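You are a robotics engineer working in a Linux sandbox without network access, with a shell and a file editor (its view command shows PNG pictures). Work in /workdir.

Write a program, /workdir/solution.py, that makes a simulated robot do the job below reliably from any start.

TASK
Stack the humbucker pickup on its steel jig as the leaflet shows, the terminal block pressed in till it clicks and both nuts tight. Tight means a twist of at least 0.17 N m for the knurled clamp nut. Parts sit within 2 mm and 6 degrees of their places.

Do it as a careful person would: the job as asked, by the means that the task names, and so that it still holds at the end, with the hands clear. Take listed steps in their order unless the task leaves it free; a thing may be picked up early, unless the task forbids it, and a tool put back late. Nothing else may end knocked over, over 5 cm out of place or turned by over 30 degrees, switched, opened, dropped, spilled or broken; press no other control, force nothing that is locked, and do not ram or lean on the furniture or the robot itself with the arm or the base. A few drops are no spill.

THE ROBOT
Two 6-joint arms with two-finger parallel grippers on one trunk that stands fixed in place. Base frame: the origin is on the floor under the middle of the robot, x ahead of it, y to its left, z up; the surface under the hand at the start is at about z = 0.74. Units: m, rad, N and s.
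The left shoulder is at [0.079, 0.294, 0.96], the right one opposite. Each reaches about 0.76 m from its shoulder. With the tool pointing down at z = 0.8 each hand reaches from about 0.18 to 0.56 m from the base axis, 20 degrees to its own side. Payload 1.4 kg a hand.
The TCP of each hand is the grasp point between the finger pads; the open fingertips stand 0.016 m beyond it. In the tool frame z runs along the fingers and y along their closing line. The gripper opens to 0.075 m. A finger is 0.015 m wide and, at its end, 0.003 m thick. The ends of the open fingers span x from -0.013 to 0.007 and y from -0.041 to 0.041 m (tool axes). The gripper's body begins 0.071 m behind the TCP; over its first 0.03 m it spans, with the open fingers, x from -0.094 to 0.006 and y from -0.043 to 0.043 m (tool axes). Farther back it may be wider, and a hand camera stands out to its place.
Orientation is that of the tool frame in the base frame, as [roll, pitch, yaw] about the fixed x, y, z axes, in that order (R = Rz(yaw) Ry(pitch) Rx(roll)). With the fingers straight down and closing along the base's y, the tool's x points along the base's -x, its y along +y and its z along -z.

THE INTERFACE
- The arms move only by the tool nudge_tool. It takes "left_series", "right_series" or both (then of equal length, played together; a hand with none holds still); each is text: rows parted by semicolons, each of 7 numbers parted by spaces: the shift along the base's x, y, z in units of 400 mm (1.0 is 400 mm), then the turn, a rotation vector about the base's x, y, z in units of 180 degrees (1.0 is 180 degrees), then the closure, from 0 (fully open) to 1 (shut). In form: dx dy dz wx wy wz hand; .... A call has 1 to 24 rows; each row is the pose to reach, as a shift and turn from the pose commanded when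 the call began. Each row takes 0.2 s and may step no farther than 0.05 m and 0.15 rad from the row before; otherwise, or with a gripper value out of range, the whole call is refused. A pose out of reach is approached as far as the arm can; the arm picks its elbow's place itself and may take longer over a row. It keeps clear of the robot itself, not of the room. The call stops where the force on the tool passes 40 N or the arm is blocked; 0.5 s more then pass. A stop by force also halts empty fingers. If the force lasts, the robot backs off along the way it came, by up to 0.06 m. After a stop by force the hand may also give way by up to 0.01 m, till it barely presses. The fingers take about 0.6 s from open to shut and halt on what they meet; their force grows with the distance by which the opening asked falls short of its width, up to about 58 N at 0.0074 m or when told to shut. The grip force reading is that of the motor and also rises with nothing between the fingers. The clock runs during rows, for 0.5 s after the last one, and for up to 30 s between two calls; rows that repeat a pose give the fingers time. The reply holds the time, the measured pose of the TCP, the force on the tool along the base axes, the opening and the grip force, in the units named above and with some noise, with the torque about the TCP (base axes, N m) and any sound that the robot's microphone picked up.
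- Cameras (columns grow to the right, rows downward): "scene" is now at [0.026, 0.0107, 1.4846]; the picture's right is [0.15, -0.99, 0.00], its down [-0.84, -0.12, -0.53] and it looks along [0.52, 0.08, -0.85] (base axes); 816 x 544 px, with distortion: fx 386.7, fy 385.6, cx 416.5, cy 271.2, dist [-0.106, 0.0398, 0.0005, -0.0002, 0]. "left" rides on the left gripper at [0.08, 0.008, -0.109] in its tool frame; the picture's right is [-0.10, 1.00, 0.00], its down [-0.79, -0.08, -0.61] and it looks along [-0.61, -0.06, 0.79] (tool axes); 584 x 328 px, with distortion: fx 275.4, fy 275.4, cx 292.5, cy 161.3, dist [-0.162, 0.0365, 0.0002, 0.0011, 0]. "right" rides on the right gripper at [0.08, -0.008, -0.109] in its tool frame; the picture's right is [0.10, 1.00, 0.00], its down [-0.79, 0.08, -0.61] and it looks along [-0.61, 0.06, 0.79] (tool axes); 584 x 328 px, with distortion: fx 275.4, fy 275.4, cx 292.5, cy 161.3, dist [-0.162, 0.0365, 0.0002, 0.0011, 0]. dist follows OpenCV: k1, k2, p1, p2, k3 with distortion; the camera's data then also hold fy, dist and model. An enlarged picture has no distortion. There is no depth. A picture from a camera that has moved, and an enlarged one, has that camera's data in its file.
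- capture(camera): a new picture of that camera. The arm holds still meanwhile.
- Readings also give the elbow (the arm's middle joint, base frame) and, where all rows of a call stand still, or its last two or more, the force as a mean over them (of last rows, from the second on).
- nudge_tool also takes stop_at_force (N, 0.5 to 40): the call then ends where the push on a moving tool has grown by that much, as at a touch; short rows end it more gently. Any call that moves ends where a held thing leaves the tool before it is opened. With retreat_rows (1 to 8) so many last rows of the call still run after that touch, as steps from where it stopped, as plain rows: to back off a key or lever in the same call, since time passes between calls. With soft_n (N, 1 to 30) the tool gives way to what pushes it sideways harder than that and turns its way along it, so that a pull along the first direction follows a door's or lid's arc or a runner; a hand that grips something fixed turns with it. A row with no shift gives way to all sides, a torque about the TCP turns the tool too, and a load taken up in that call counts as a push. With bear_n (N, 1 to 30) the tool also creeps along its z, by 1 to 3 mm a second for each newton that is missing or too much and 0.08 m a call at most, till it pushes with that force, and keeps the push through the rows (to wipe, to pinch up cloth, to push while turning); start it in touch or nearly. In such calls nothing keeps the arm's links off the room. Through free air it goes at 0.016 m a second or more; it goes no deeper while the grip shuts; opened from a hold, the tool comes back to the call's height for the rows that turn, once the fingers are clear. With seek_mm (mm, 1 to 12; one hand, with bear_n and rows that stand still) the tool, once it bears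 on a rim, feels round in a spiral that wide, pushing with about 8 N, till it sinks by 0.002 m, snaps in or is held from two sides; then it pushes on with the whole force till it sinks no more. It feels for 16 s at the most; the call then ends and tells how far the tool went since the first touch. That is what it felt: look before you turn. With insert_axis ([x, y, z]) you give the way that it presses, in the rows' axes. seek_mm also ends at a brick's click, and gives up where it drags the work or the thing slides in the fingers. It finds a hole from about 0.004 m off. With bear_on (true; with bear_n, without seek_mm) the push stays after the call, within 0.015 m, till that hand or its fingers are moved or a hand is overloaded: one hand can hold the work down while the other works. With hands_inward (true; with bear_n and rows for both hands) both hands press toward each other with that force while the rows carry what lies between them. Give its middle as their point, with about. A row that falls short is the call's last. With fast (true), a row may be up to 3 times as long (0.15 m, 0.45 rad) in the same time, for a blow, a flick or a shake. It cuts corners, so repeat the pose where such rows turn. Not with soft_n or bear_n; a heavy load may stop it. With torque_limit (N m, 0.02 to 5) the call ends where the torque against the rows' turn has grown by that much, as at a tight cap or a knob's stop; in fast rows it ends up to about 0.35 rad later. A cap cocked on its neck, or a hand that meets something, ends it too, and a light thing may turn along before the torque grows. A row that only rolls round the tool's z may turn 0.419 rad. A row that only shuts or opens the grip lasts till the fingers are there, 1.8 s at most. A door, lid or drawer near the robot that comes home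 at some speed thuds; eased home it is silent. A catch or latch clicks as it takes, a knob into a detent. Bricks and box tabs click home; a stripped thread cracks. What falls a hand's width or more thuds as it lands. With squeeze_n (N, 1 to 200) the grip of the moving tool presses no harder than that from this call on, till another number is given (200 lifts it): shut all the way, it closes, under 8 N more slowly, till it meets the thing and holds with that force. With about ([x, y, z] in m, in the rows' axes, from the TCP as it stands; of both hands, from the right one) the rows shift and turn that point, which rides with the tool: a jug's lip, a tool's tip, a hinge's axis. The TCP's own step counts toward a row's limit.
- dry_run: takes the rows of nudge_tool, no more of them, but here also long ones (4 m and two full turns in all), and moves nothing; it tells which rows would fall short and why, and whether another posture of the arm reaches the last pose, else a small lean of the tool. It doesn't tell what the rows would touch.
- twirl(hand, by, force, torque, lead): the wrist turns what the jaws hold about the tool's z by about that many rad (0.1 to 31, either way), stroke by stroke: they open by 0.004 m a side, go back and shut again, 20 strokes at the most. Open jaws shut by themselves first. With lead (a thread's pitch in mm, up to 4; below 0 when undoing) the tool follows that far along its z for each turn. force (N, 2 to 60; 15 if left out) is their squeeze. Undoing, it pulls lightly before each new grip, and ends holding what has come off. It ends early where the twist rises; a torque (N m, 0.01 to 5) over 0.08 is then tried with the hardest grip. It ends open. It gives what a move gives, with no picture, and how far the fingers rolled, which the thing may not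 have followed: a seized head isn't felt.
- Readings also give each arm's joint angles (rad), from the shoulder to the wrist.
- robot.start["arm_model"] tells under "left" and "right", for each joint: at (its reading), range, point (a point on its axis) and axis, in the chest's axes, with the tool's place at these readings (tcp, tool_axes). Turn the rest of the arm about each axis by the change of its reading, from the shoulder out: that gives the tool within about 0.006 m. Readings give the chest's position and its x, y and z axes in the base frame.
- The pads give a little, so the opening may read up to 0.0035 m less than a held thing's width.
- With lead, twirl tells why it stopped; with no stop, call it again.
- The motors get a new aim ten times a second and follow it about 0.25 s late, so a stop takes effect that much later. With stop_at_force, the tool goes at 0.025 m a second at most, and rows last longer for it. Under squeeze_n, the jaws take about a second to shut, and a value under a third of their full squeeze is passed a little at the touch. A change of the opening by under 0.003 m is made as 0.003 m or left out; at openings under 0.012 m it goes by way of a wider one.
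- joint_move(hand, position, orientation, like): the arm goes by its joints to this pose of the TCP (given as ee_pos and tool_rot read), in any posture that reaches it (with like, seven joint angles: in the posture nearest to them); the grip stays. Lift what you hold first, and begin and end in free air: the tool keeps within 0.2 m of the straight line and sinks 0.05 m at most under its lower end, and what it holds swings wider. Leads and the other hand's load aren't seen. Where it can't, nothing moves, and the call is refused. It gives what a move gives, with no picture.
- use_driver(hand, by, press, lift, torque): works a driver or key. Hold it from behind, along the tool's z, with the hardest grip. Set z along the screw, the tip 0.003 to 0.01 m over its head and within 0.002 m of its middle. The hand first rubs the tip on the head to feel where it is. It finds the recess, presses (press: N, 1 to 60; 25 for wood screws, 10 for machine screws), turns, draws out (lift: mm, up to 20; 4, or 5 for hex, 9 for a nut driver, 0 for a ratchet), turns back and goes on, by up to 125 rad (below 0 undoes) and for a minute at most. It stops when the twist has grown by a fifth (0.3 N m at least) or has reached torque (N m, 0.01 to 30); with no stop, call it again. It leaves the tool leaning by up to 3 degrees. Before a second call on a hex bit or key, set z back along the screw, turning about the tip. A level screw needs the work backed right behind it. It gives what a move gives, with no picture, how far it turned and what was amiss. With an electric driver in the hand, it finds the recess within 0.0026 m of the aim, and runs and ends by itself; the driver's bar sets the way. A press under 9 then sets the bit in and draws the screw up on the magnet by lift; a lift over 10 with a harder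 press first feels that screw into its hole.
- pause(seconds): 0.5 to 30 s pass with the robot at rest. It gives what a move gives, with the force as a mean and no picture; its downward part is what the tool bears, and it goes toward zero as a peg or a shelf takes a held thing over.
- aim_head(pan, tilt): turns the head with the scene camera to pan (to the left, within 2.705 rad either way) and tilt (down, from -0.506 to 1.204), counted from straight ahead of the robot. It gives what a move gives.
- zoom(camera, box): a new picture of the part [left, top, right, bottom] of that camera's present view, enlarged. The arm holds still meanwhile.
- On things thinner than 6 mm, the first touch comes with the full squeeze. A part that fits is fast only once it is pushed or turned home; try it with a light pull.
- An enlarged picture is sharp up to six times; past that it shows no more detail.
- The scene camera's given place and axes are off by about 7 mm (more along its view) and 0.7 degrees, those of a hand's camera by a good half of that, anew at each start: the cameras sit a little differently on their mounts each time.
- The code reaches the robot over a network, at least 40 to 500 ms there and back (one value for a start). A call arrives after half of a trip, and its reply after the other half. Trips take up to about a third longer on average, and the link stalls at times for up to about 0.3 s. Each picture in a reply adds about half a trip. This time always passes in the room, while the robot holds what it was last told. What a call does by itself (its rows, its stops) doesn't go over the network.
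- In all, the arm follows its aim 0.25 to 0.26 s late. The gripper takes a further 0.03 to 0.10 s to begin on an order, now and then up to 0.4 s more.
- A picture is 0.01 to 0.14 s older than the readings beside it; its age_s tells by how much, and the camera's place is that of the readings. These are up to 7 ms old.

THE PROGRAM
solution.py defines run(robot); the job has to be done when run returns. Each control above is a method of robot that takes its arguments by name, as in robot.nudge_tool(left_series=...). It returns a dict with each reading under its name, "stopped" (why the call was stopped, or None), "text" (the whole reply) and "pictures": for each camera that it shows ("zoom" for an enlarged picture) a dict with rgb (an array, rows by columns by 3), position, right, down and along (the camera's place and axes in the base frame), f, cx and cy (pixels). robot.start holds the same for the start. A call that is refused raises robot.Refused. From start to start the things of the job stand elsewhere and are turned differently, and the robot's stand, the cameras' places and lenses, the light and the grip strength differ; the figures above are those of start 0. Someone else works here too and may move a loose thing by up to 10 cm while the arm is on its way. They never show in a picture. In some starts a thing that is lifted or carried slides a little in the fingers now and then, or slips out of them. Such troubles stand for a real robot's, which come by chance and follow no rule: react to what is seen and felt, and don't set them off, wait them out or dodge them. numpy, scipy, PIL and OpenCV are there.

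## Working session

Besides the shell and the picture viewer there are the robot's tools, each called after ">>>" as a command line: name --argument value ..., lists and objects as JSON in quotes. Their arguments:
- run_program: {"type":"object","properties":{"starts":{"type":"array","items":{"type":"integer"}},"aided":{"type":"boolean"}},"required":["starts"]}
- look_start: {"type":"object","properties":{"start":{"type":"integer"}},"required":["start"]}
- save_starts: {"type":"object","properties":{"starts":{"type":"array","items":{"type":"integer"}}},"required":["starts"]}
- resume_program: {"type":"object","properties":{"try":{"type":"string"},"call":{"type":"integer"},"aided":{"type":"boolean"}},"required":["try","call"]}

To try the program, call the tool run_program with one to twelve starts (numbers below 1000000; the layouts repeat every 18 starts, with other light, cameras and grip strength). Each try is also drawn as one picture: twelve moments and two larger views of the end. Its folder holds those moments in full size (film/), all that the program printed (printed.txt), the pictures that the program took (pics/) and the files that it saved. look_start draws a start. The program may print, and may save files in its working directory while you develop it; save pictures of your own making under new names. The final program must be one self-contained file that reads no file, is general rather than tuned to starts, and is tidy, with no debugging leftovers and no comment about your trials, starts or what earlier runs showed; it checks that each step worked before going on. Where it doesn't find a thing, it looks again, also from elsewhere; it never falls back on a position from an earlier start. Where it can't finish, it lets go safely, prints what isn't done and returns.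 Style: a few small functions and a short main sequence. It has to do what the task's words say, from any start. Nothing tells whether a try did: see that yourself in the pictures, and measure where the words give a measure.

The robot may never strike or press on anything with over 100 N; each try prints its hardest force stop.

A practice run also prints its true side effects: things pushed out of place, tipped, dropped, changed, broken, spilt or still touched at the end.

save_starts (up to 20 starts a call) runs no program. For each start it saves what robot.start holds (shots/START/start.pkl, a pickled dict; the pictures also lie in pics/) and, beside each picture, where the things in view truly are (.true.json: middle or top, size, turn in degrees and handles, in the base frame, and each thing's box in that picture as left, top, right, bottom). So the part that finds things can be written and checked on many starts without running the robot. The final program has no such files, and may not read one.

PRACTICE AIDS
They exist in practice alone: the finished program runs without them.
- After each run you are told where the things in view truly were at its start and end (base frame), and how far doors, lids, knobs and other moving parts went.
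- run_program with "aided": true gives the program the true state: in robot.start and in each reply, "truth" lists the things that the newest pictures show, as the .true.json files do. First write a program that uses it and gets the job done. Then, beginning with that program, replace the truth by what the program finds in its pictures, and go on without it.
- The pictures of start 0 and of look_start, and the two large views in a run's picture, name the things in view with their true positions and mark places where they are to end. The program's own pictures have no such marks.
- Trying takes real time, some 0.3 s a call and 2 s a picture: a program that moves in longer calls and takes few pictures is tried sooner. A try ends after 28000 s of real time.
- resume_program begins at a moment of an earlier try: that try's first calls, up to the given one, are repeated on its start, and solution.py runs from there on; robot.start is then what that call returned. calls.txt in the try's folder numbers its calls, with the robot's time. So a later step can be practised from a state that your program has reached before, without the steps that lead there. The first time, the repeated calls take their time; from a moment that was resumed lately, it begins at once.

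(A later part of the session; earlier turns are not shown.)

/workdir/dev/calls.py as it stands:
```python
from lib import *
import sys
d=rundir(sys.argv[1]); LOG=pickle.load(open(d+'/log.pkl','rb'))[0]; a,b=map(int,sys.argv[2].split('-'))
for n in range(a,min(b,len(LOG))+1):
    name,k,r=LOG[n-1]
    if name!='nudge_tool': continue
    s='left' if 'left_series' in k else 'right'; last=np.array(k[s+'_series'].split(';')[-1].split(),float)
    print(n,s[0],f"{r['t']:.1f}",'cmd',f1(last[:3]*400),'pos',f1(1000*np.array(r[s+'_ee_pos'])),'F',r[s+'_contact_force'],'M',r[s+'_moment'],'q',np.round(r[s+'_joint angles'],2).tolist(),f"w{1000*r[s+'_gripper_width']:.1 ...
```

```bash
cd /workdir/dev; grep -E "TROUBLE|  ! |placed" ../runs/023_start0/said.txt | cut -c1-150 | head -30
```

```text
52  placed 0.88 tint 0.54 off [-0.2 0.1 -0.8][-0.3 0.4 0.0]
127 TROUBLE block: it doesn't go in
164   ! ['heard: snap'] snap
169  placed 0.92 tint 0.79 off [-0.1 0.1 -0.6][-0.0 2.9 0.0]
196  placed 0.84 tint 0.93 off [-0.1 0.0 0.5][-0.3 -0.8 0.2]
216  placed 0.93 tint 0.91 off [-0.1 0.0 0.4][-0.1 -0.3 0.3]
232  placed 0.74 tint 0.95 off [0.0 -0.0 -0.6][-1.0 -1.2 0.0]
251  placed 0.83 tint 0.94 off [0.0 -0.0 -0.3][-1.4 -1.3 0.0]
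276  placed 0.81 tint 0.96 off [0.1 0.0 0.3][0.6 -1.7 -0.0]
294  placed 0.87 tint 0.99 off [-0.0 0.1 -0.3][0.4 -1.6 -0.0]
330  placed 0.92 tint 1.00 off [0.0 0.0 1.6][0.2 -1.6 -0.0]
350  placed 0.81 tint 1.00 off [0.0 0.0 -0.5][-0.1 -0.3 0.0]
368  placed 0.78 tint 1.00 off [-0.1 -0.2 0.1][-1.5 -0.8 0.0]
380   ! stopped in row 1 (right hand): the force on the tool passed its limit at 60 N (the readings are from after the stop); the commanded pose is no
380 TROUBLE pole: stopped in row 1 (right hand): the force on the tool passed its limit at 60 N (the readings are from after the stop); the commanded 
438   ! stopped in row 3 (left hand): the force on the tool passed its limit at 40 N (the readings are from after the stop); the commanded pose is now
438 TROUBLE pole: stopped in row 3 (left hand): the force on the tool passed its limit at 40 N (the readings are from after the stop); the commanded p
480  placed 0.79 tint 1.00 off [0.0 0.0 0.6][0.0 0.7 -0.0]
560 TROUBLE cover: it doesn't go in
654 TROUBLE cover: it doesn't go in
746 TROUBLE cover: it doesn't go in
831 TROUBLE cover: it doesn't go in
```

```bash
cd /workdir/dev; awk '$1>=84 && $1<=164' ../runs/023_start0/said.txt | grep -v "close\|survey" | cut -c1-130 | head -70
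```

```text
85  stir 3 miss [-0.8 -0.6 0.6][-0.3 -0.4 -0.1]
87  stir 4.5 miss [-0.4 -0.7 0.6][-0.2 -0.4 0.1]
89  hover miss [0.4 -1.1 4.0][0.1 -0.1 -0.1]
91  stir 3 miss [-0.3 -0.6 0.5][-0.0 0.1 -0.1]
93  stir 4.5 miss [-0.3 -0.6 0.5][0.1 0.2 -0.1]
95  stir 6 miss [0.4 -1.0 0.5][0.1 -0.0 -0.1]
97  hover miss [0.6 -0.3 3.8][0.2 -0.1 0.1]
99  stir 3 miss [-1.2 -0.1 0.6][-0.3 0.1 -0.2]
101  stir 4.5 miss [-0.4 -0.8 0.5][-0.7 -0.2 -0.2]
103  stir 6 miss [-0.3 -0.9 0.5][0.1 -0.0 0.0]
105  hover miss [-0.4 -0.6 2.5][0.1 0.2 -0.1]
107  stir 3 miss [-1.0 1.0 0.6][0.2 -0.0 -0.1]
109  stir 4.5 miss [-0.8 0.9 0.6][0.3 -0.2 0.2]
111  stir 6 miss [-0.5 0.2 0.6][0.3 -0.1 0.1]
113  hover miss [-0.6 -1.1 3.4][-0.1 0.2 -0.2]
115  stir 3 miss [-0.5 -0.9 0.5][-0.0 -0.4 -0.4]
117  stir 4.5 miss [-0.8 -0.9 0.5][-0.3 -0.3 -0.1]
119  stir 6 miss [-0.3 -0.5 -2.2][0.1 0.3 -0.3]
121  hover miss [-0.7 1.6 4.9][0.0 -0.1 -0.2]
123  stir 3 miss [0.2 1.6 0.6][0.3 -0.2 0.3]
125  stir 4.5 miss [-0.2 1.5 0.6][0.1 -0.2 0.5]
127  stir 6 miss [0.4 0.4 0.6][0.5 -0.2 0.4]
127 TROUBLE block: it doesn't go in
127 checkpoint 2 block
131  rest err [3.0 3.2 -2.0][0.7 -1.3 0.2] miss [1.2 1.5 -0.2][0.4 -0.4 -0.2]
142 stack 0.85
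142 2 block  at [308.8 108.4 745.0] left cost 11 tilt -30 skew 0 rest False
145  pick 0.80 0.93 tint 0.87  part [-0.0 0.0 0.0][0.0 -0.0 -0.0] err [3.5 3.3 -1.3][0.7 -1.8 0.3] miss [1.2 -0.3 17.8][0.1 -0.6 1
147  touched -0.0
149  pick 0.00 0.99 tint 0.86  part [-0.0 -0.0 0.0][-0.0 -0.0 1.4] err [3.6 3.8 -1.4][0.7 -1.8 0.3] miss [0.0 0.8 1.1][-0.1 0.1 -2
154  wide 0.76 0.84 stack [-0.5 -0.1 0.0][0.0 0.0 0.5] err [-1.1 2.6 3.3][-0.3 -1.9 0.4] miss [-0.8 1.3 19.1][-0.0 -0.3 -0.1]
154   hold 0.79 [0.2 0.1 -0.2][0.0 -1.6 0.0] tries (0.0, 0, 1)
156  hover miss [-0.4 -0.4 5.2][0.3 0.1 -0.2]
158  stir 3 miss [-0.3 -0.3 0.2][-0.0 -0.0 -0.4]
160  stir 4.5 miss [0.7 0.5 -2.3][-0.5 0.3 -0.2]
161  press 7 miss [0.3 0.6 0.7][-0.7 0.4 -0.4] F [1.0, 0.2, 5.5]
162  press 11 miss [-1.3 -0.1 -0.9][-0.7 0.6 -0.7] F [0.1, -0.1, 9.3]
163  press 15 miss [-2.3 0.1 -2.5][-0.2 1.1 -0.7] F [-0.3, 0.7, 14.7]
164   ! ['heard: snap'] snap
164  press 19 miss [-2.8 2.2 -4.8][0.3 1.3 -0.7] F [-0.8, 0.5, 18.2]
```

```bash
cd /workdir/dev; awk '$1>=368 && $1<=480' ../runs/023_start0/said.txt | grep -v "survey" | cut -c1-175 | head -70
```

```text
368  placed 0.78 tint 1.00 off [-0.1 -0.2 0.1][-1.5 -0.8 0.0]
368 checkpoint 12 pole
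368 12 pole steel at [385.6 -158.2 744.7] right cost 17 tilt 50 skew 0 rest [307.3 -58.0 740.0]
373  pick 0.84 0.70 tint 0.61  part [-0.4 -0.1 -0.0][-0.0 -0.0 0.4] err [5.9 -5.0 -4.6][-5.3 1.1 2.1] miss [5.8 2.8 13.6][-2.4 0.4 -3.8]
375  touched -0.8
377  pick 0.00 0.80 tint 0.45  part [0.4 0.1 -0.0][-0.0 0.0 -1.0] err [13.0 -6.1 -7.0][-5.3 1.1 2.1] miss [6.9 -0.0 0.3][0.0 -0.6 1.2]
379  pick 0.00 0.78 tint 0.50  part [0.6 0.1 -0.0][0.0 -0.0 -0.5] err [13.0 -5.3 -6.6][-5.3 1.1 2.1] miss [-1.7 1.1 -0.2][0.2 0.1 0.3]
380   ! stopped in row 1 (right hand): the force on the tool passed its limit at 60 N (the readings are from after the stop); the commanded pose is now the measured one 
380 TROUBLE pole: stopped in row 1 (right hand): the force on the tool passed its limit at 60 N (the readings are from after the stop); the commanded pose is now the measured 
380 checkpoint 12 pole
391 stack 0.81
391 12 pole steel at [386.3 -152.5 744.7] right cost 18 tilt 10 skew 0 rest [299.6 -65.8 744.7]
394  pick 0.79 0.72 tint 0.99  part [0.1 -0.1 -0.0][0.0 0.0 -0.6] err [4.1 -2.4 -1.4][-3.6 1.0 3.2] miss [-4.6 0.2 19.7][-1.1 0.3 3.8]
396  touched 2.2
398  pick 0.00 0.63 tint 0.81  part [0.2 -0.5 0.0][-0.0 0.0 2.7] err [4.4 -1.4 3.3][-3.6 1.0 3.2] miss [0.8 0.7 5.4][-0.1 0.0 -2.6]
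400  touched -1.7
402  pick 0.00 0.70 tint 0.81  part [-0.0 -0.0 0.0][-0.0 0.0 0.1] err [6.0 -1.0 1.6][-3.6 1.0 3.2] miss [1.4 0.6 3.6][0.2 -0.2 0.0]
404  pick 0.00 0.67 tint 0.79  part [-0.0 -0.0 0.0][-0.0 0.0 0.1] err [6.3 -0.8 1.8][-3.6 1.0 3.2] miss [1.7 0.6 3.4][0.2 -0.3 -0.1]
406  pick 0.00 0.66 tint 0.80  part [-0.0 0.0 0.0][-0.0 0.0 -0.1] err [6.5 -1.4 2.0][-3.6 1.0 3.2] miss [1.7 0.7 3.3][0.0 -0.3 0.2]
408  pick 0.00 0.68 tint 0.79  part [-0.0 -0.0 0.0][-0.0 0.0 0.3] err [6.6 -1.5 2.1][-3.6 1.0 3.2] miss [1.8 0.7 3.3][0.1 -0.1 -0.2]
409  closed 8.1 of 9.4 force 57.4 moved [2.2 -1.2 3.3][-0.1 -0.2 -0.2]
413   hold 0.59 [0.0 -0.0 0.1][-0.4 0.4 0.0] tries (25.0, 5, 3)
415  rest err [8.2 -7.2 -1.4][-3.5 -0.1 3.5] miss [-1.2 -0.6 -1.6][-0.1 -0.1 -0.1]
417 12 pole steel at [306.5 -58.3 744.7] left cost 11 tilt -25 skew 0 rest False
423  pick 0.87 0.71 tint 0.56  part [-0.0 -0.0 -0.0][0.0 -0.0 0.1] err [3.5 3.4 -1.4][1.0 -1.8 0.8] miss [3.2 2.6 18.2][0.7 -0.6 2.2]
425  touched -1.5
427  pick 0.00 0.81 tint 0.92  part [0.1 -0.1 0.0][0.0 -0.0 0.6] err [-0.2 5.6 -3.4][1.0 -1.8 0.8] miss [-2.0 3.0 -0.3][-0.4 -0.1 -0.3]
428  closed 8.1 of 9.4 force 58.1 moved [-2.3 3.1 0.4][-0.3 0.0 -0.2]
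433  wide 0.66 0.75 stack [-0.5 -0.5 -0.0][-0.0 0.0 -0.7] err [-0.1 4.5 1.6][0.1 -0.3 0.7] miss [-1.7 3.0 28.1][0.6 0.7 0.3]
433   hold 0.69 [0.1 -0.1 -0.5][0.4 0.2 -0.0] tries (0.0, 0, 1)
435   close 0.49 hold 0.72 [0.0 0.0 0.6][0.0 -0.8 -0.0] err [0.1 4.6 1.7][0.1 -0.3 0.7]
435  hover miss [-0.4 0.3 5.2][0.3 -0.8 0.2]
437   close 0.34 hold 0.00 [0.0 0.0 0.0][-0.0 -0.0 0.0] err [-0.7 4.4 2.5][0.1 -0.3 0.7]
437   hold 0.43 [0.0 0.1 -9.4][24.4 8.7 -0.4] tries (25.0, 5, 3)
437  stir 3 miss [-4.3 8.4 -10.2][24.6 8.7 -0.5]
438   ! stopped in row 3 (left hand): the force on the tool passed its limit at 40 N (the readings are from after the stop); the commanded pose is now the measured one 
438 TROUBLE pole: stopped in row 3 (left hand): the force on the tool passed its limit at 40 N (the readings are from after the stop); the commanded pose is now the measured o
438 checkpoint 12 pole
443  rest err [3.0 2.5 -0.2][0.3 -1.4 0.5] miss [0.1 0.9 1.1][-0.2 0.0 0.3]
454 stack 0.80
454 12 pole steel at [313.6 120.7 744.7] left cost 11 tilt -30 skew 0 rest False
457  pick 0.81 0.61 tint 0.89  part [0.3 0.2 0.0][-0.0 0.0 0.3] err [3.4 3.1 -0.8][0.9 -1.5 0.3] miss [-1.2 1.1 16.9][0.4 0.2 0.1]
459  touched -0.4
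461  pick 0.00 0.66 tint 0.76  part [-0.1 -0.0 0.0][0.0 -0.0 -0.3] err [4.5 4.4 -1.1][0.9 -1.5 0.3] miss [1.5 1.1 0.8][-0.2 0.3 0.6]
463  pick 0.00 0.60 tint 0.76  part [-0.1 0.0 0.0][0.0 -0.0 -0.5] err [5.0 4.7 -1.1][0.9 -1.5 0.3] miss [0.4 -0.9 0.3][-0.1 0.0 0.6]
464  closed 8.1 of 9.4 force 58.0 moved [0.6 -0.7 0.4][-0.2 -0.1 0.8]
469  wide 0.68 0.71 stack [-0.0 -0.0 0.0][-0.0 -0.0 0.1] err [1.1 5.2 1.0][-0.1 -0.6 0.5] miss [-0.5 3.9 30.4][1.2 0.3 -0.8]
469   hold 0.79 [0.1 -0.0 -0.8][0.5 -0.0 -0.0] tries (0.0, 0, 1)
471   close 0.49 hold 0.80 [-0.2 0.0 0.0][0.0 0.7 0.0] err [0.7 5.2 0.6][-0.1 -0.6 0.5]
471  hover miss [-2.2 -0.3 3.8][0.9 0.7 -0.2]
473   close 0.36 hold 0.90 [0.0 0.0 0.0][0.0 0.0 -0.0] err [0.4 5.2 0.5][-0.1 -0.6 0.5]
473  hover miss [-1.2 0.7 2.2][0.4 0.3 -0.3]
475   close 0.48 hold 0.00 [0.0 0.0 0.0][-0.0 -0.0 -0.0] err [0.7 5.2 1.3][-0.1 -0.6 0.5]
475   hold 0.38 [0.3 0.0 -10.2][11.1 0.1 0.0] tries (25.0, 5, 3)
475  stir 3 miss [-0.8 4.9 -11.7][11.5 0.4 0.2]
480  placed 0.79 tint 1.00 off [0.0 0.0 0.6][0.0 0.7 -0.0]
480 checkpoint 13 cover
480 13 cover  at [558.5 -156.8 760.8] right cost 6 tilt 15 skew 0 rest False
```

```bash
cd /workdir/dev; export OMP_NUM_THREADS=1 OPENBLAS_NUM_THREADS=1; python calls.py 023_start0 374-381 | cut -c1-190; python show.py 023_start0 373 379 408 471 475 480
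```

```text
374 r 916.3 cmd [-5.7 -3.2 -13.3] pos [366.4 -153.0 763.2] F [1.7, 0.5, -2.2] M [0.05, -0.04, -0.04] q [0.66, 0.46, 0.0, 2.64, -0.72, 2.12, 0.39] w18.9 
375 r 918.2 cmd [-11.5 -5.3 -11.1] pos [364.9 -152.1 762.0] F [1.1, 0.2, 3.8] M [-0.03, 0.0, 0.0] q [0.66, 0.46, 0.0, 2.64, -0.72, 2.12, 0.39] w18.9 
376 r 919.1 cmd [10.4 5.8 10.8] pos [365.7 -151.0 764.1] F [1.1, 0.3, -2.3] M [0.0, -0.04, 0.02] q [0.67, 0.46, 0.0, 2.64, -0.72, 2.12, 0.39] w18.9 
378 r 922.8 cmd [-6.1 1.1 1.8] pos [357.7 -150.6 763.1] F [-0.7, -1.0, -0.7] M [-0.03, -0.06, -0.06] q [0.69, 0.44, 0.0, 2.65, -0.69, 2.14, 0.44] w18.9 
380 r 924.1 cmd [0.0 0.0 0.0] pos [356.9 -148.8 765.2] F [-0.4, -0.3, 0.5] M [-0.04, 0.0, 0.0] q [0.7, 0.44, 0.0, 2.65, -0.69, 2.15, 0.44] w4.1 stopped in row 1 (right hand): the force on th
381 r 925.8 cmd [0.0 0.0 0.0] pos [356.8 -148.2 764.1] F [0.3, 0.0, 1.0] M [-0.03, 0.03, 0.0] q [0.7, 0.44, 0.0, 2.66, -0.69, 2.14, 0.44] w23.0 
6
```

View /tmp/a.png

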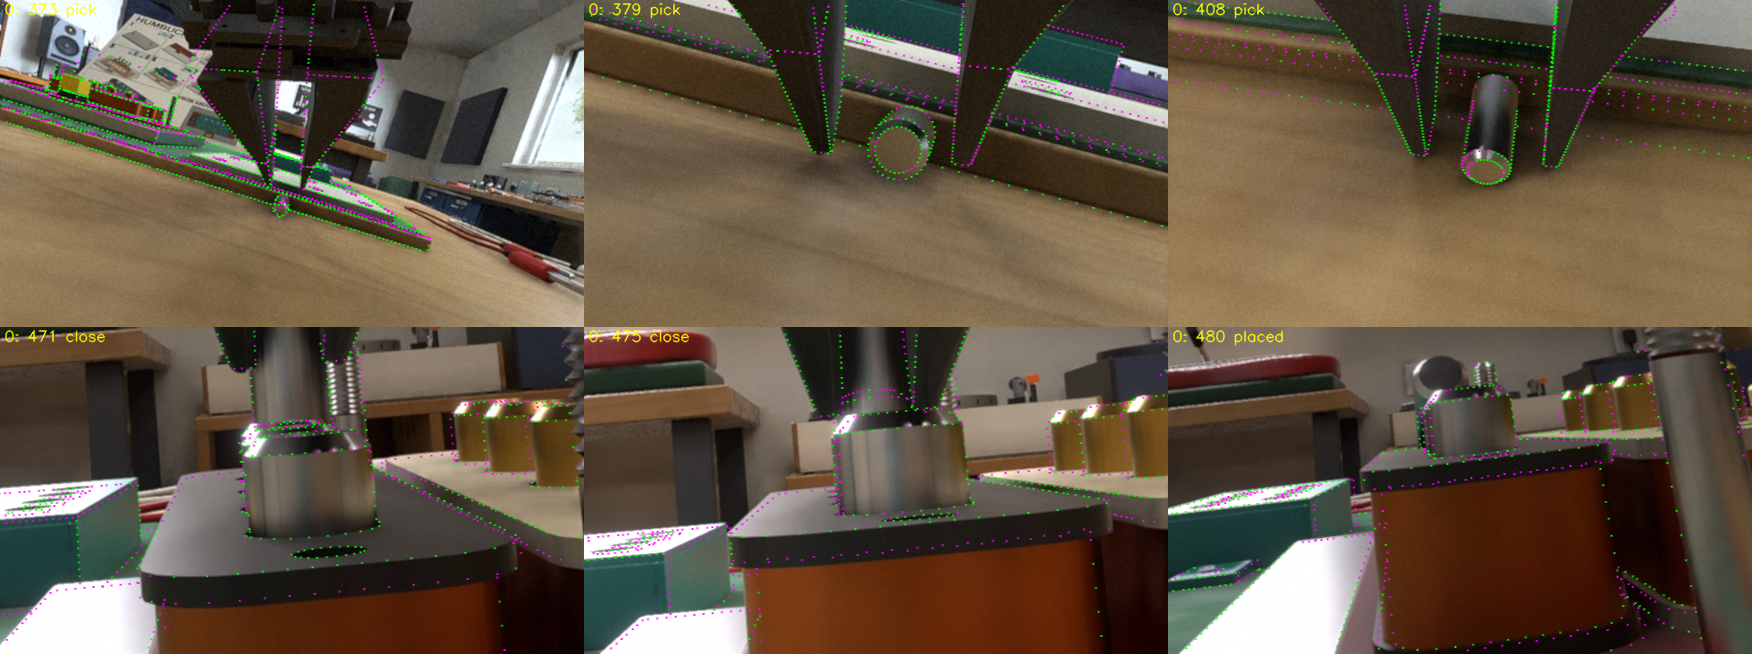

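```bash
cd /workdir/dev; f() { awk -v a=$2 -v b=$3 '$1>=a && $1<=b' ../runs/023_start$1/said.txt | grep -v "survey\|checkpoint\| pick " | cut -c1-140; echo; }; f 5 290 314 | grep -v "  close"; f 5 400 424 | grep -v "  close"; f 5 487 513;  f 7 455 490 | grep -v "  close"
```

```text
293  placed 0.69 tint 1.00 off [0.1 -0.0 0.4][-0.5 0.3 0.0]
293 11 pole steel at [567.3 -143.4 762.5] right cost 6 tilt 35 skew 0 rest False
305  wide 0.81 0.80 stack [0.2 -0.2 0.0][-0.0 -0.0 -0.4] err [-2.7 2.2 6.2][3.2 -4.3 1.4] miss [-3.7 -2.7 31.6][1.3 -1.8 0.2]
305   hold 0.91 [0.1 -0.0 -0.0][1.7 -1.1 0.0] tries (0.0, 0, 1)
307  hover miss [-15.1 -14.6 -1.4][-0.3 0.2 0.1]
309  hover miss [-14.8 -14.9 1.6][-0.4 0.2 -0.3]
311  hover miss [-13.9 -14.1 0.7][-0.5 0.6 0.1]
314  hover miss [-14.3 -13.6 -0.0][-0.0 0.9 0.1]
314 TROUBLE pole: the hand doesn't get over the place

403  placed 0.89 tint 1.00 off [0.1 0.1 0.1][0.6 0.1 -0.0]
403 13 cover  at [580.5 -50.3 760.9] right cost 6 tilt 35 skew 0 rest False
415  wide 0.89 0.87 stack [-0.0 -0.1 0.0][-0.0 0.0 -0.1] err [3.5 3.2 13.0][4.8 -5.9 1.2] miss [-12.2 -12.8 43.3][0.7 -0.9 -0.4]
415   hold 0.97 [0.1 0.3 0.0][0.0 -0.3 -0.1] tries (0.0, 0, 1)
418  hover miss [-24.5 -11.0 -8.9][-1.1 1.2 -0.7]
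420  hover miss [-17.4 -15.7 -1.3][-0.4 0.5 0.1]
422  hover miss [-18.5 -16.9 -11.4][-0.7 1.0 0.2]
424  hover miss [-17.8 -13.5 2.6][-0.2 0.3 -0.2]
424 TROUBLE cover: the hand doesn't get over the place

487  lower to 0.0 miss [-0.6 -0.1 7.3][0.1 0.0 0.1]
488  lower to 0.0 miss [-0.3 -0.2 1.1][-0.1 -0.3 0.0]
493  placed 0.92 tint 0.97 off [-0.3 0.1 -0.0][0.4 -0.5 -0.0]
493 15 sleeve  at [643.1 57.0 761.0] left cost 3 tilt 35 skew 0 rest False
505  closed 12.6 of 14 force 55.2 moved [-0.9 -0.2 -3.0][0.2 0.1 -0.0]
509  wide 0.91 0.87 stack [-0.1 0.0 0.0][-0.0 0.0 -0.1] err [15.5 1.1 -0.7][1.5 -0.7 -2.4] miss [1.1 0.2 49.2][0.1 -0.0 0.0]
509   hold 0.82 [-0.2 -0.0 -0.0][-2.4 0.0 0.0] tries (0.0, 0, 1)
511   close 0.62 hold 0.94 [0.2 -0.1 0.1][0.0 0.0 0.0] err [15.1 1.6 -1.5][1.5 -0.7 -2.4]
511  hover miss [0.6 -0.4 5.7][-0.1 -0.0 0.1]
512  stir 3 miss [-1.1 1.8 -9.0][0.8 0.4 -0.0]
513   ! stopped in row 3 (left hand): the force on the tool passed its limit at 40 N (the readings are from after the stop); the commanded p
513 TROUBLE sleeve: stopped in row 3 (left hand): the force on the tool passed its limit at 40 N (the readings are from after the stop); the

456  stir 3 miss [-2.9 3.0 -8.6][1.3 0.7 0.3]
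461  placed 0.69 tint 1.00 off [-0.0 -0.1 0.1][-0.5 -0.3 0.0]
461 13 cover  at [597.8 -113.4 760.8] left cost 12 tilt 50 skew 0 rest False
466  touched 2.5
475  wide 0.74 0.74 stack [-0.7 -0.2 0.0][-0.0 0.0 -0.7] err [14.1 2.7 -2.7][1.1 1.9 0.6] miss [-2.6 2.5 48.0][0.3 1.0 0.5]
475   hold 0.74 [0.1 1.5 0.8][1.4 0.3 0.2] tries (24.0, 5, 3)
477  hover miss [-1.0 1.4 2.7][0.5 0.4 0.0]
479  hover miss [-0.6 0.0 4.0][0.1 0.3 -0.0]
481  stir 3 miss [-5.4 5.9 -11.2][1.7 1.2 0.5]
482  lower to 13.5 miss [-4.8 3.6 19.1][-1.2 -0.0 -0.2]
483  lower to 13.5 miss [-4.8 2.7 19.2][-1.3 -0.2 -0.4]
484  lower to 13.5 miss [-5.3 2.6 19.1][-1.6 -0.3 -0.3]
485  lower to 13.5 miss [-4.8 1.9 19.4][-1.5 -0.4 -0.3]
486  lower to 13.5 miss [-4.3 0.8 19.3][-1.6 0.0 -0.3]
489  hover miss [1.1 1.3 2.8][0.1 -0.2 0.1]
```

```bash
cd /workdir/dev; wc -l *.py
```

```text
    14 build.py
    28 bundle.py
     8 calls.py
    45 dbg.py
     8 ed.py
    29 exp_base.py
    26 lib.py
    18 m20.py
    69 meas.py
    42 meas10.py
    35 meas2.py
    19 meas3.py
    41 meas4.py
    18 meas5.py
    46 meas6.py
     9 meas7.py
    37 meas8.py
    17 meas9.py
   153 p1_geom.py
    56 p2_parts.py
   151 p3_vision.py
   247 p4_arm.py
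   164 p5_plan.py
   264 p6_find.py
   330 p7_hand.py
    88 p8_nut.py
   205 p9_job.py
    24 show.py
    40 smoke.py
    22 t_bias.py
    12 t_blk.py
    11 t_cal.py
    31 t_find.py
    16 t_h.py
    21 t_k.py
    19 t_m.py
    23 t_n.py
    34 t_plan.py
     7 t_touch.py
    17 t_w.py
    30 util.py
    43 x1.py
    30 x2.py
    19 x3.py
    43 x4.py
    24 x5.py
  2633 total
```

```bash
cd /workdir/dev; cat p1_geom.py p2_parts.py
```

```text
"""Stacks the humbucker pickup on its jig. Lengths are in mm, angles in rad, poses are 4 x 4 matrices."""
from collections import Counter

import cv2
import numpy as np
from scipy.spatial import ConvexHull
from scipy.spatial.transform import Rotation

DEG = np.pi / 180
X, Y, Z = np.eye(3)


class Trouble(Exception):
    """A step went wrong."""


class Missing(Trouble):
    """A part is not where it was thought to be."""


# ---------------------------------------------------------------- geometry

def pose(at=(0, 0, 0), turn=(0, 0, 0)):
    """The pose at a point, turned by a rotation vector."""
    T = np.eye(4)
    T[:3, :3] = cv2.Rodrigues(np.array(turn, float))[0]
    T[:3, 3] = at
    return T


def frame(at, x, y, z):
    T = np.eye(4)
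    T[:3] = np.column_stack([x, y, z, at])
    return T


def inv(T):
    return np.linalg.inv(T)


def apply(T, points):
    return np.asarray(points, float) @ T[:3, :3].T + T[:3, 3]


def turn_of(T):
    return Rotation.from_matrix(T[:3, :3]).as_rotvec()


def about(point, turn):
    return pose(point, turn) @ pose(-np.asarray(point, float))


def norm(v):
    return np.linalg.norm(v, axis=-1)


def unit(v):
    return v / np.maximum(norm(v), 1e-9)[..., None]


def ring(r, z, x=0, y=0, n=32):
    a = np.arange(n) * 2 * np.pi / n
    return np.column_stack([x + r * np.cos(a), y + r * np.sin(a), np.full(n, z)])


def around(point, reach):
    return point + reach * np.array([[i, j, 0] for i in (-1, 1) for j in (-1, 1)])


def rod(r, z0, z1, x=0, y=0, n=32):
    return np.vstack([ring(r, z0, x, y, n), ring(r, z1, x, y, n)])


def slab(length, width, z0, z1, x=0, y=0, corner=0):
    return np.vstack([rod(corner, z0, z1, x + i * (length / 2 - corner), y + j * (width / 2 - corner), 16 if corner else 1)
                      for i in (-1, 1) for j in (-1, 1)])


def hole(r, z, x=0, y=0, facing=1):
    """A rim on a face that looks up (or down), as its corners and the face's normal."""
    return ring(r, z, x, y, 24), facing * Z


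class Shape:
    """Convex solids and rims, with points along all their edges."""

    def __init__(self, solids, rims=(), step=1.5):
        self.solids, self.rims, self.planes, edges = solids, rims, [], []
        for corners in solids:
            hull = ConvexHull(corners)
            self.planes.append(np.unique(hull.equations.round(5), axis=0))
            normals = hull.equations[:, :3]
            for i, others in enumerate(hull.neighbors):
                for k, j in enumerate(others):
                    if i < j and normals[i] @ normals[j] < 0.9999:
                        edges.append((*corners[np.delete(hull.simplices[i], k)], normals[i], normals[j]))
        for corners, normal in rims:
            edges += [(a, b, normal, normal) for a, b in zip(corners, np.roll(corners, 1, 0))]
        rows = []
        for a, b, n1, n2 in edges:
            n = max(1, round(norm(b - a) / step))
            rows += [(a + (b - a) * (i + 0.5) / n, unit(b - a), n1, n2, [norm(b - a) / n] * 3) for i in range(n)]
        self.points, self.tangents, self.n1, self.n2, lengths = np.array(rows).transpose(1, 0, 2)
        self.lengths = lengths[:, 0]
        bend = (self.n1 * self.n2).sum(1)
        self.smooth = (bend > 0.85) & (bend < 0.9999)
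        self.corners = np.vstack(solids)
        self.middle = (self.corners.min(0) + self.corners.max(0)) / 2
        self.radius = norm(self.corners - self.middle).max()

    def facing(self, eye):
        """Which edge points face an eye: creases, rims and the outline of round sides."""
        a, b = (((eye - self.points) * n).sum(1) > 0 for n in (self.n1, self.n2))
        return (a | b) & ~(self.smooth & a & b)

    def hides(self, points, eye, margin=-0.2):
        """Which points lie behind the solids, these being grown by the margin."""
        rays = eye - points
        t = np.clip(((self.middle - points) * rays).sum(1) / (rays * rays).sum(1), 0, 1)
        near = np.flatnonzero(norm(points + t[:, None] * rays - self.middle) < self.radius + 3)
        hidden = np.zeros(len(points), bool)
        for planes in self.planes if len(near) else ():
            height = points[near] @ planes[:, :3].T + planes[:, 3] - margin
            rate = rays[near] @ planes[:, :3].T + 1e-9
            enter = np.where(rate < 0, -height / rate, 0).max(1).clip(0)
            leave = np.where(rate > 0, -height / rate, 1).min(1)
            hidden[near] |= leave > enter
        return hidden

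    def distance(self, points):
        """How far points lie outside the solids, at least."""
        return np.min([(points @ p[:, :3].T + p[:, 3]).max(-1) for p in self.planes], axis=0)


class Body:
    def __init__(self, kind, T, shape=None, colour=""):
        self.kind, self.T, self.shape, self.colour = kind, T, shape or SHAPES[kind], colour

    @property
    def corners(self):
        return apply(self.T, self.shape.corners)

    @property
    def middle(self):
        return apply(self.T, self.shape.middle)

    @property
    def top(self):
        return np.r_[self.middle[:2], self.corners[:, 2].max()]

    def at(self, T):
        return Body(self.kind, T, self.shape, self.colour)


# ---------------------------------------------------------------- the things of the job

TWO, FOUR = (-1, 1), (-1.5, -0.5, 0.5, 1.5)
FLAT, TIPPED, SIDE, END = (0, 0, 0), (42, 0, 0), (90, 0, 0), (0, 90, 0)     # how a thing may lie, as turns in degrees
TABLE, MAT = 740.0, 751.0
POST, PIN, ROW, PITCH, SOCKET = 66, 42, 13, 19, -40.4    # where the posts, pins, coils, poles and the socket are


def chamfered(r, z0, z1, x=0, y=0, edge=1.0, n=32):
    return np.vstack([ring(r - edge, z0, x, y, n), rod(r, z0 + edge, z1 - edge, x, y, n), ring(r - edge, z1, x, y, n)])


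def through(r, z0, z1, x=0, y=0):
    return [hole(r, z1, x, y), hole(r, z0, x, y, -1)]


def finger(side):
    levels = [[(x, side * y, z) for x in (far, near) for y in (0, thick)]
              for z, far, near, thick in ((16, -5, 5.5, 2.2), (15, -5.5, 6, 2.9), (-10, -28, 6, 7.15), (-66, -78, 6, 28))]
    return Shape([np.vstack(levels[:3]), np.vstack(levels[2:])], step=1)


SHAPES = {
    "board": Shape([slab(637.4, 248.8, -11, -1), slab(631.4, 242.8, -1, 0)], step=3),
    "mat": Shape([slab(631.4, 242.8, -0.1, 0)], step=3),
    "tray": Shape([slab(162, 81, 0, 6)], [hole(5.5, 6, i * 42, j * 22.5) for i in FOUR for j in TWO]),
    "holder": Shape([slab(30, 30, 0, 8)], [hole(7, 8)]),
    "riser": Shape([slab(8, 50, 0, 9, i * 35) for i in TWO]),
    "jig": Shape([slab(179.2, 99.6, 0, 13.6)] + [np.vstack([rod(2.5, 13, 48, i * POST, n=16), ring(1.4, 50, i * POST, n=16)]) for i in TWO]),
    "plate": Shape([slab(154, 58, 0, 2.8), slab(28, 19, 0, 2.8, 0, -38.5), slab(18, 10, 2.8, 9.2, 0, SOCKET)]
                   + [np.vstack([rod(1.75, 2, 14.4, i * PIN, j * ROW, 16), ring(0.8, 16, i * PIN, j * ROW, 16)]) for i in TWO for j in TWO],
                   [hole(3.25, 2.8, i * POST) for i in TWO] + [(slab(12.4, 3.8, 9.2, 9.2, 0, SOCKET)[[0, 2, 6, 4]], Z)]),
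    "block": Shape([slab(17.7, 9.9, 0, 13.8)] + [slab(1.1, 2.3, -4.8, 0, i * 5) for i in (-1, 0, 1)],
                   [hole(1.8, 13.8, i * 5) for i in (-1, 0, 1)], step=1),
    "coil": Shape([slab(96, 24, z, z + 1.5, corner=5.5) for z in (0, 14.5)] + [slab(93, 21, 1.5, 14.5, corner=4.5)],
                  sum([through(5.1, 0, 16, i * PITCH) for i in FOUR] + [through(2.35, 0, 16, i * PIN) for i in TWO], [])),
    "pole": Shape([chamfered(4.7, 0, 23, edge=1.2)], step=1),
    "cover": Shape([slab(104, 58, 0, 19.6), slab(152, 20, 0, 2.8)],
                   [hole(5.8, 19.6, i * PITCH, j * ROW) for i in FOUR for j in TWO] + [hole(3.35, 2.8, i * POST) for i in TWO]),
    "sleeve": Shape([rod(7, 0, 20)], through(2.9, 0, 20), step=1),
    "nut": Shape([rod(12.4, 2.3, 11.7), rod(5, 0, 2.3)], through(2.75, 0, 11.7)),
}
FINGERS = {side: finger(side) for side in TWO}


def fingers(T, opening):
    return [Body("finger", T @ pose([0, side * opening / 2, 0]), FINGERS[side]) for side in TWO]


# The leaflet's steps: kind, colour, the step whose part guides this one (0: the jig), and the place in that part's axes.
STEPS = [("jig", "", 0, (0, 0, 0)), ("plate", "", 0, (0, 0, 14)), ("block", "", 1, (0, SOCKET, 9.2)),
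         ("coil", "cream", 1, (0, -ROW, 3)), ("coil", "black", 1, (0, ROW, 3)),
         *[("pole", metal, coil, (i * PITCH, 0, 0)) for metal, coil in (("brass", 3), ("steel", 4)) for i in FOUR],
         ("cover", "", 0, (0, 0, 17)),
         *[(kind, "", 0, (i * POST, 0, z)) for kind, z in (("sleeve", 20), ("nut", 40)) for i in TWO]]
```

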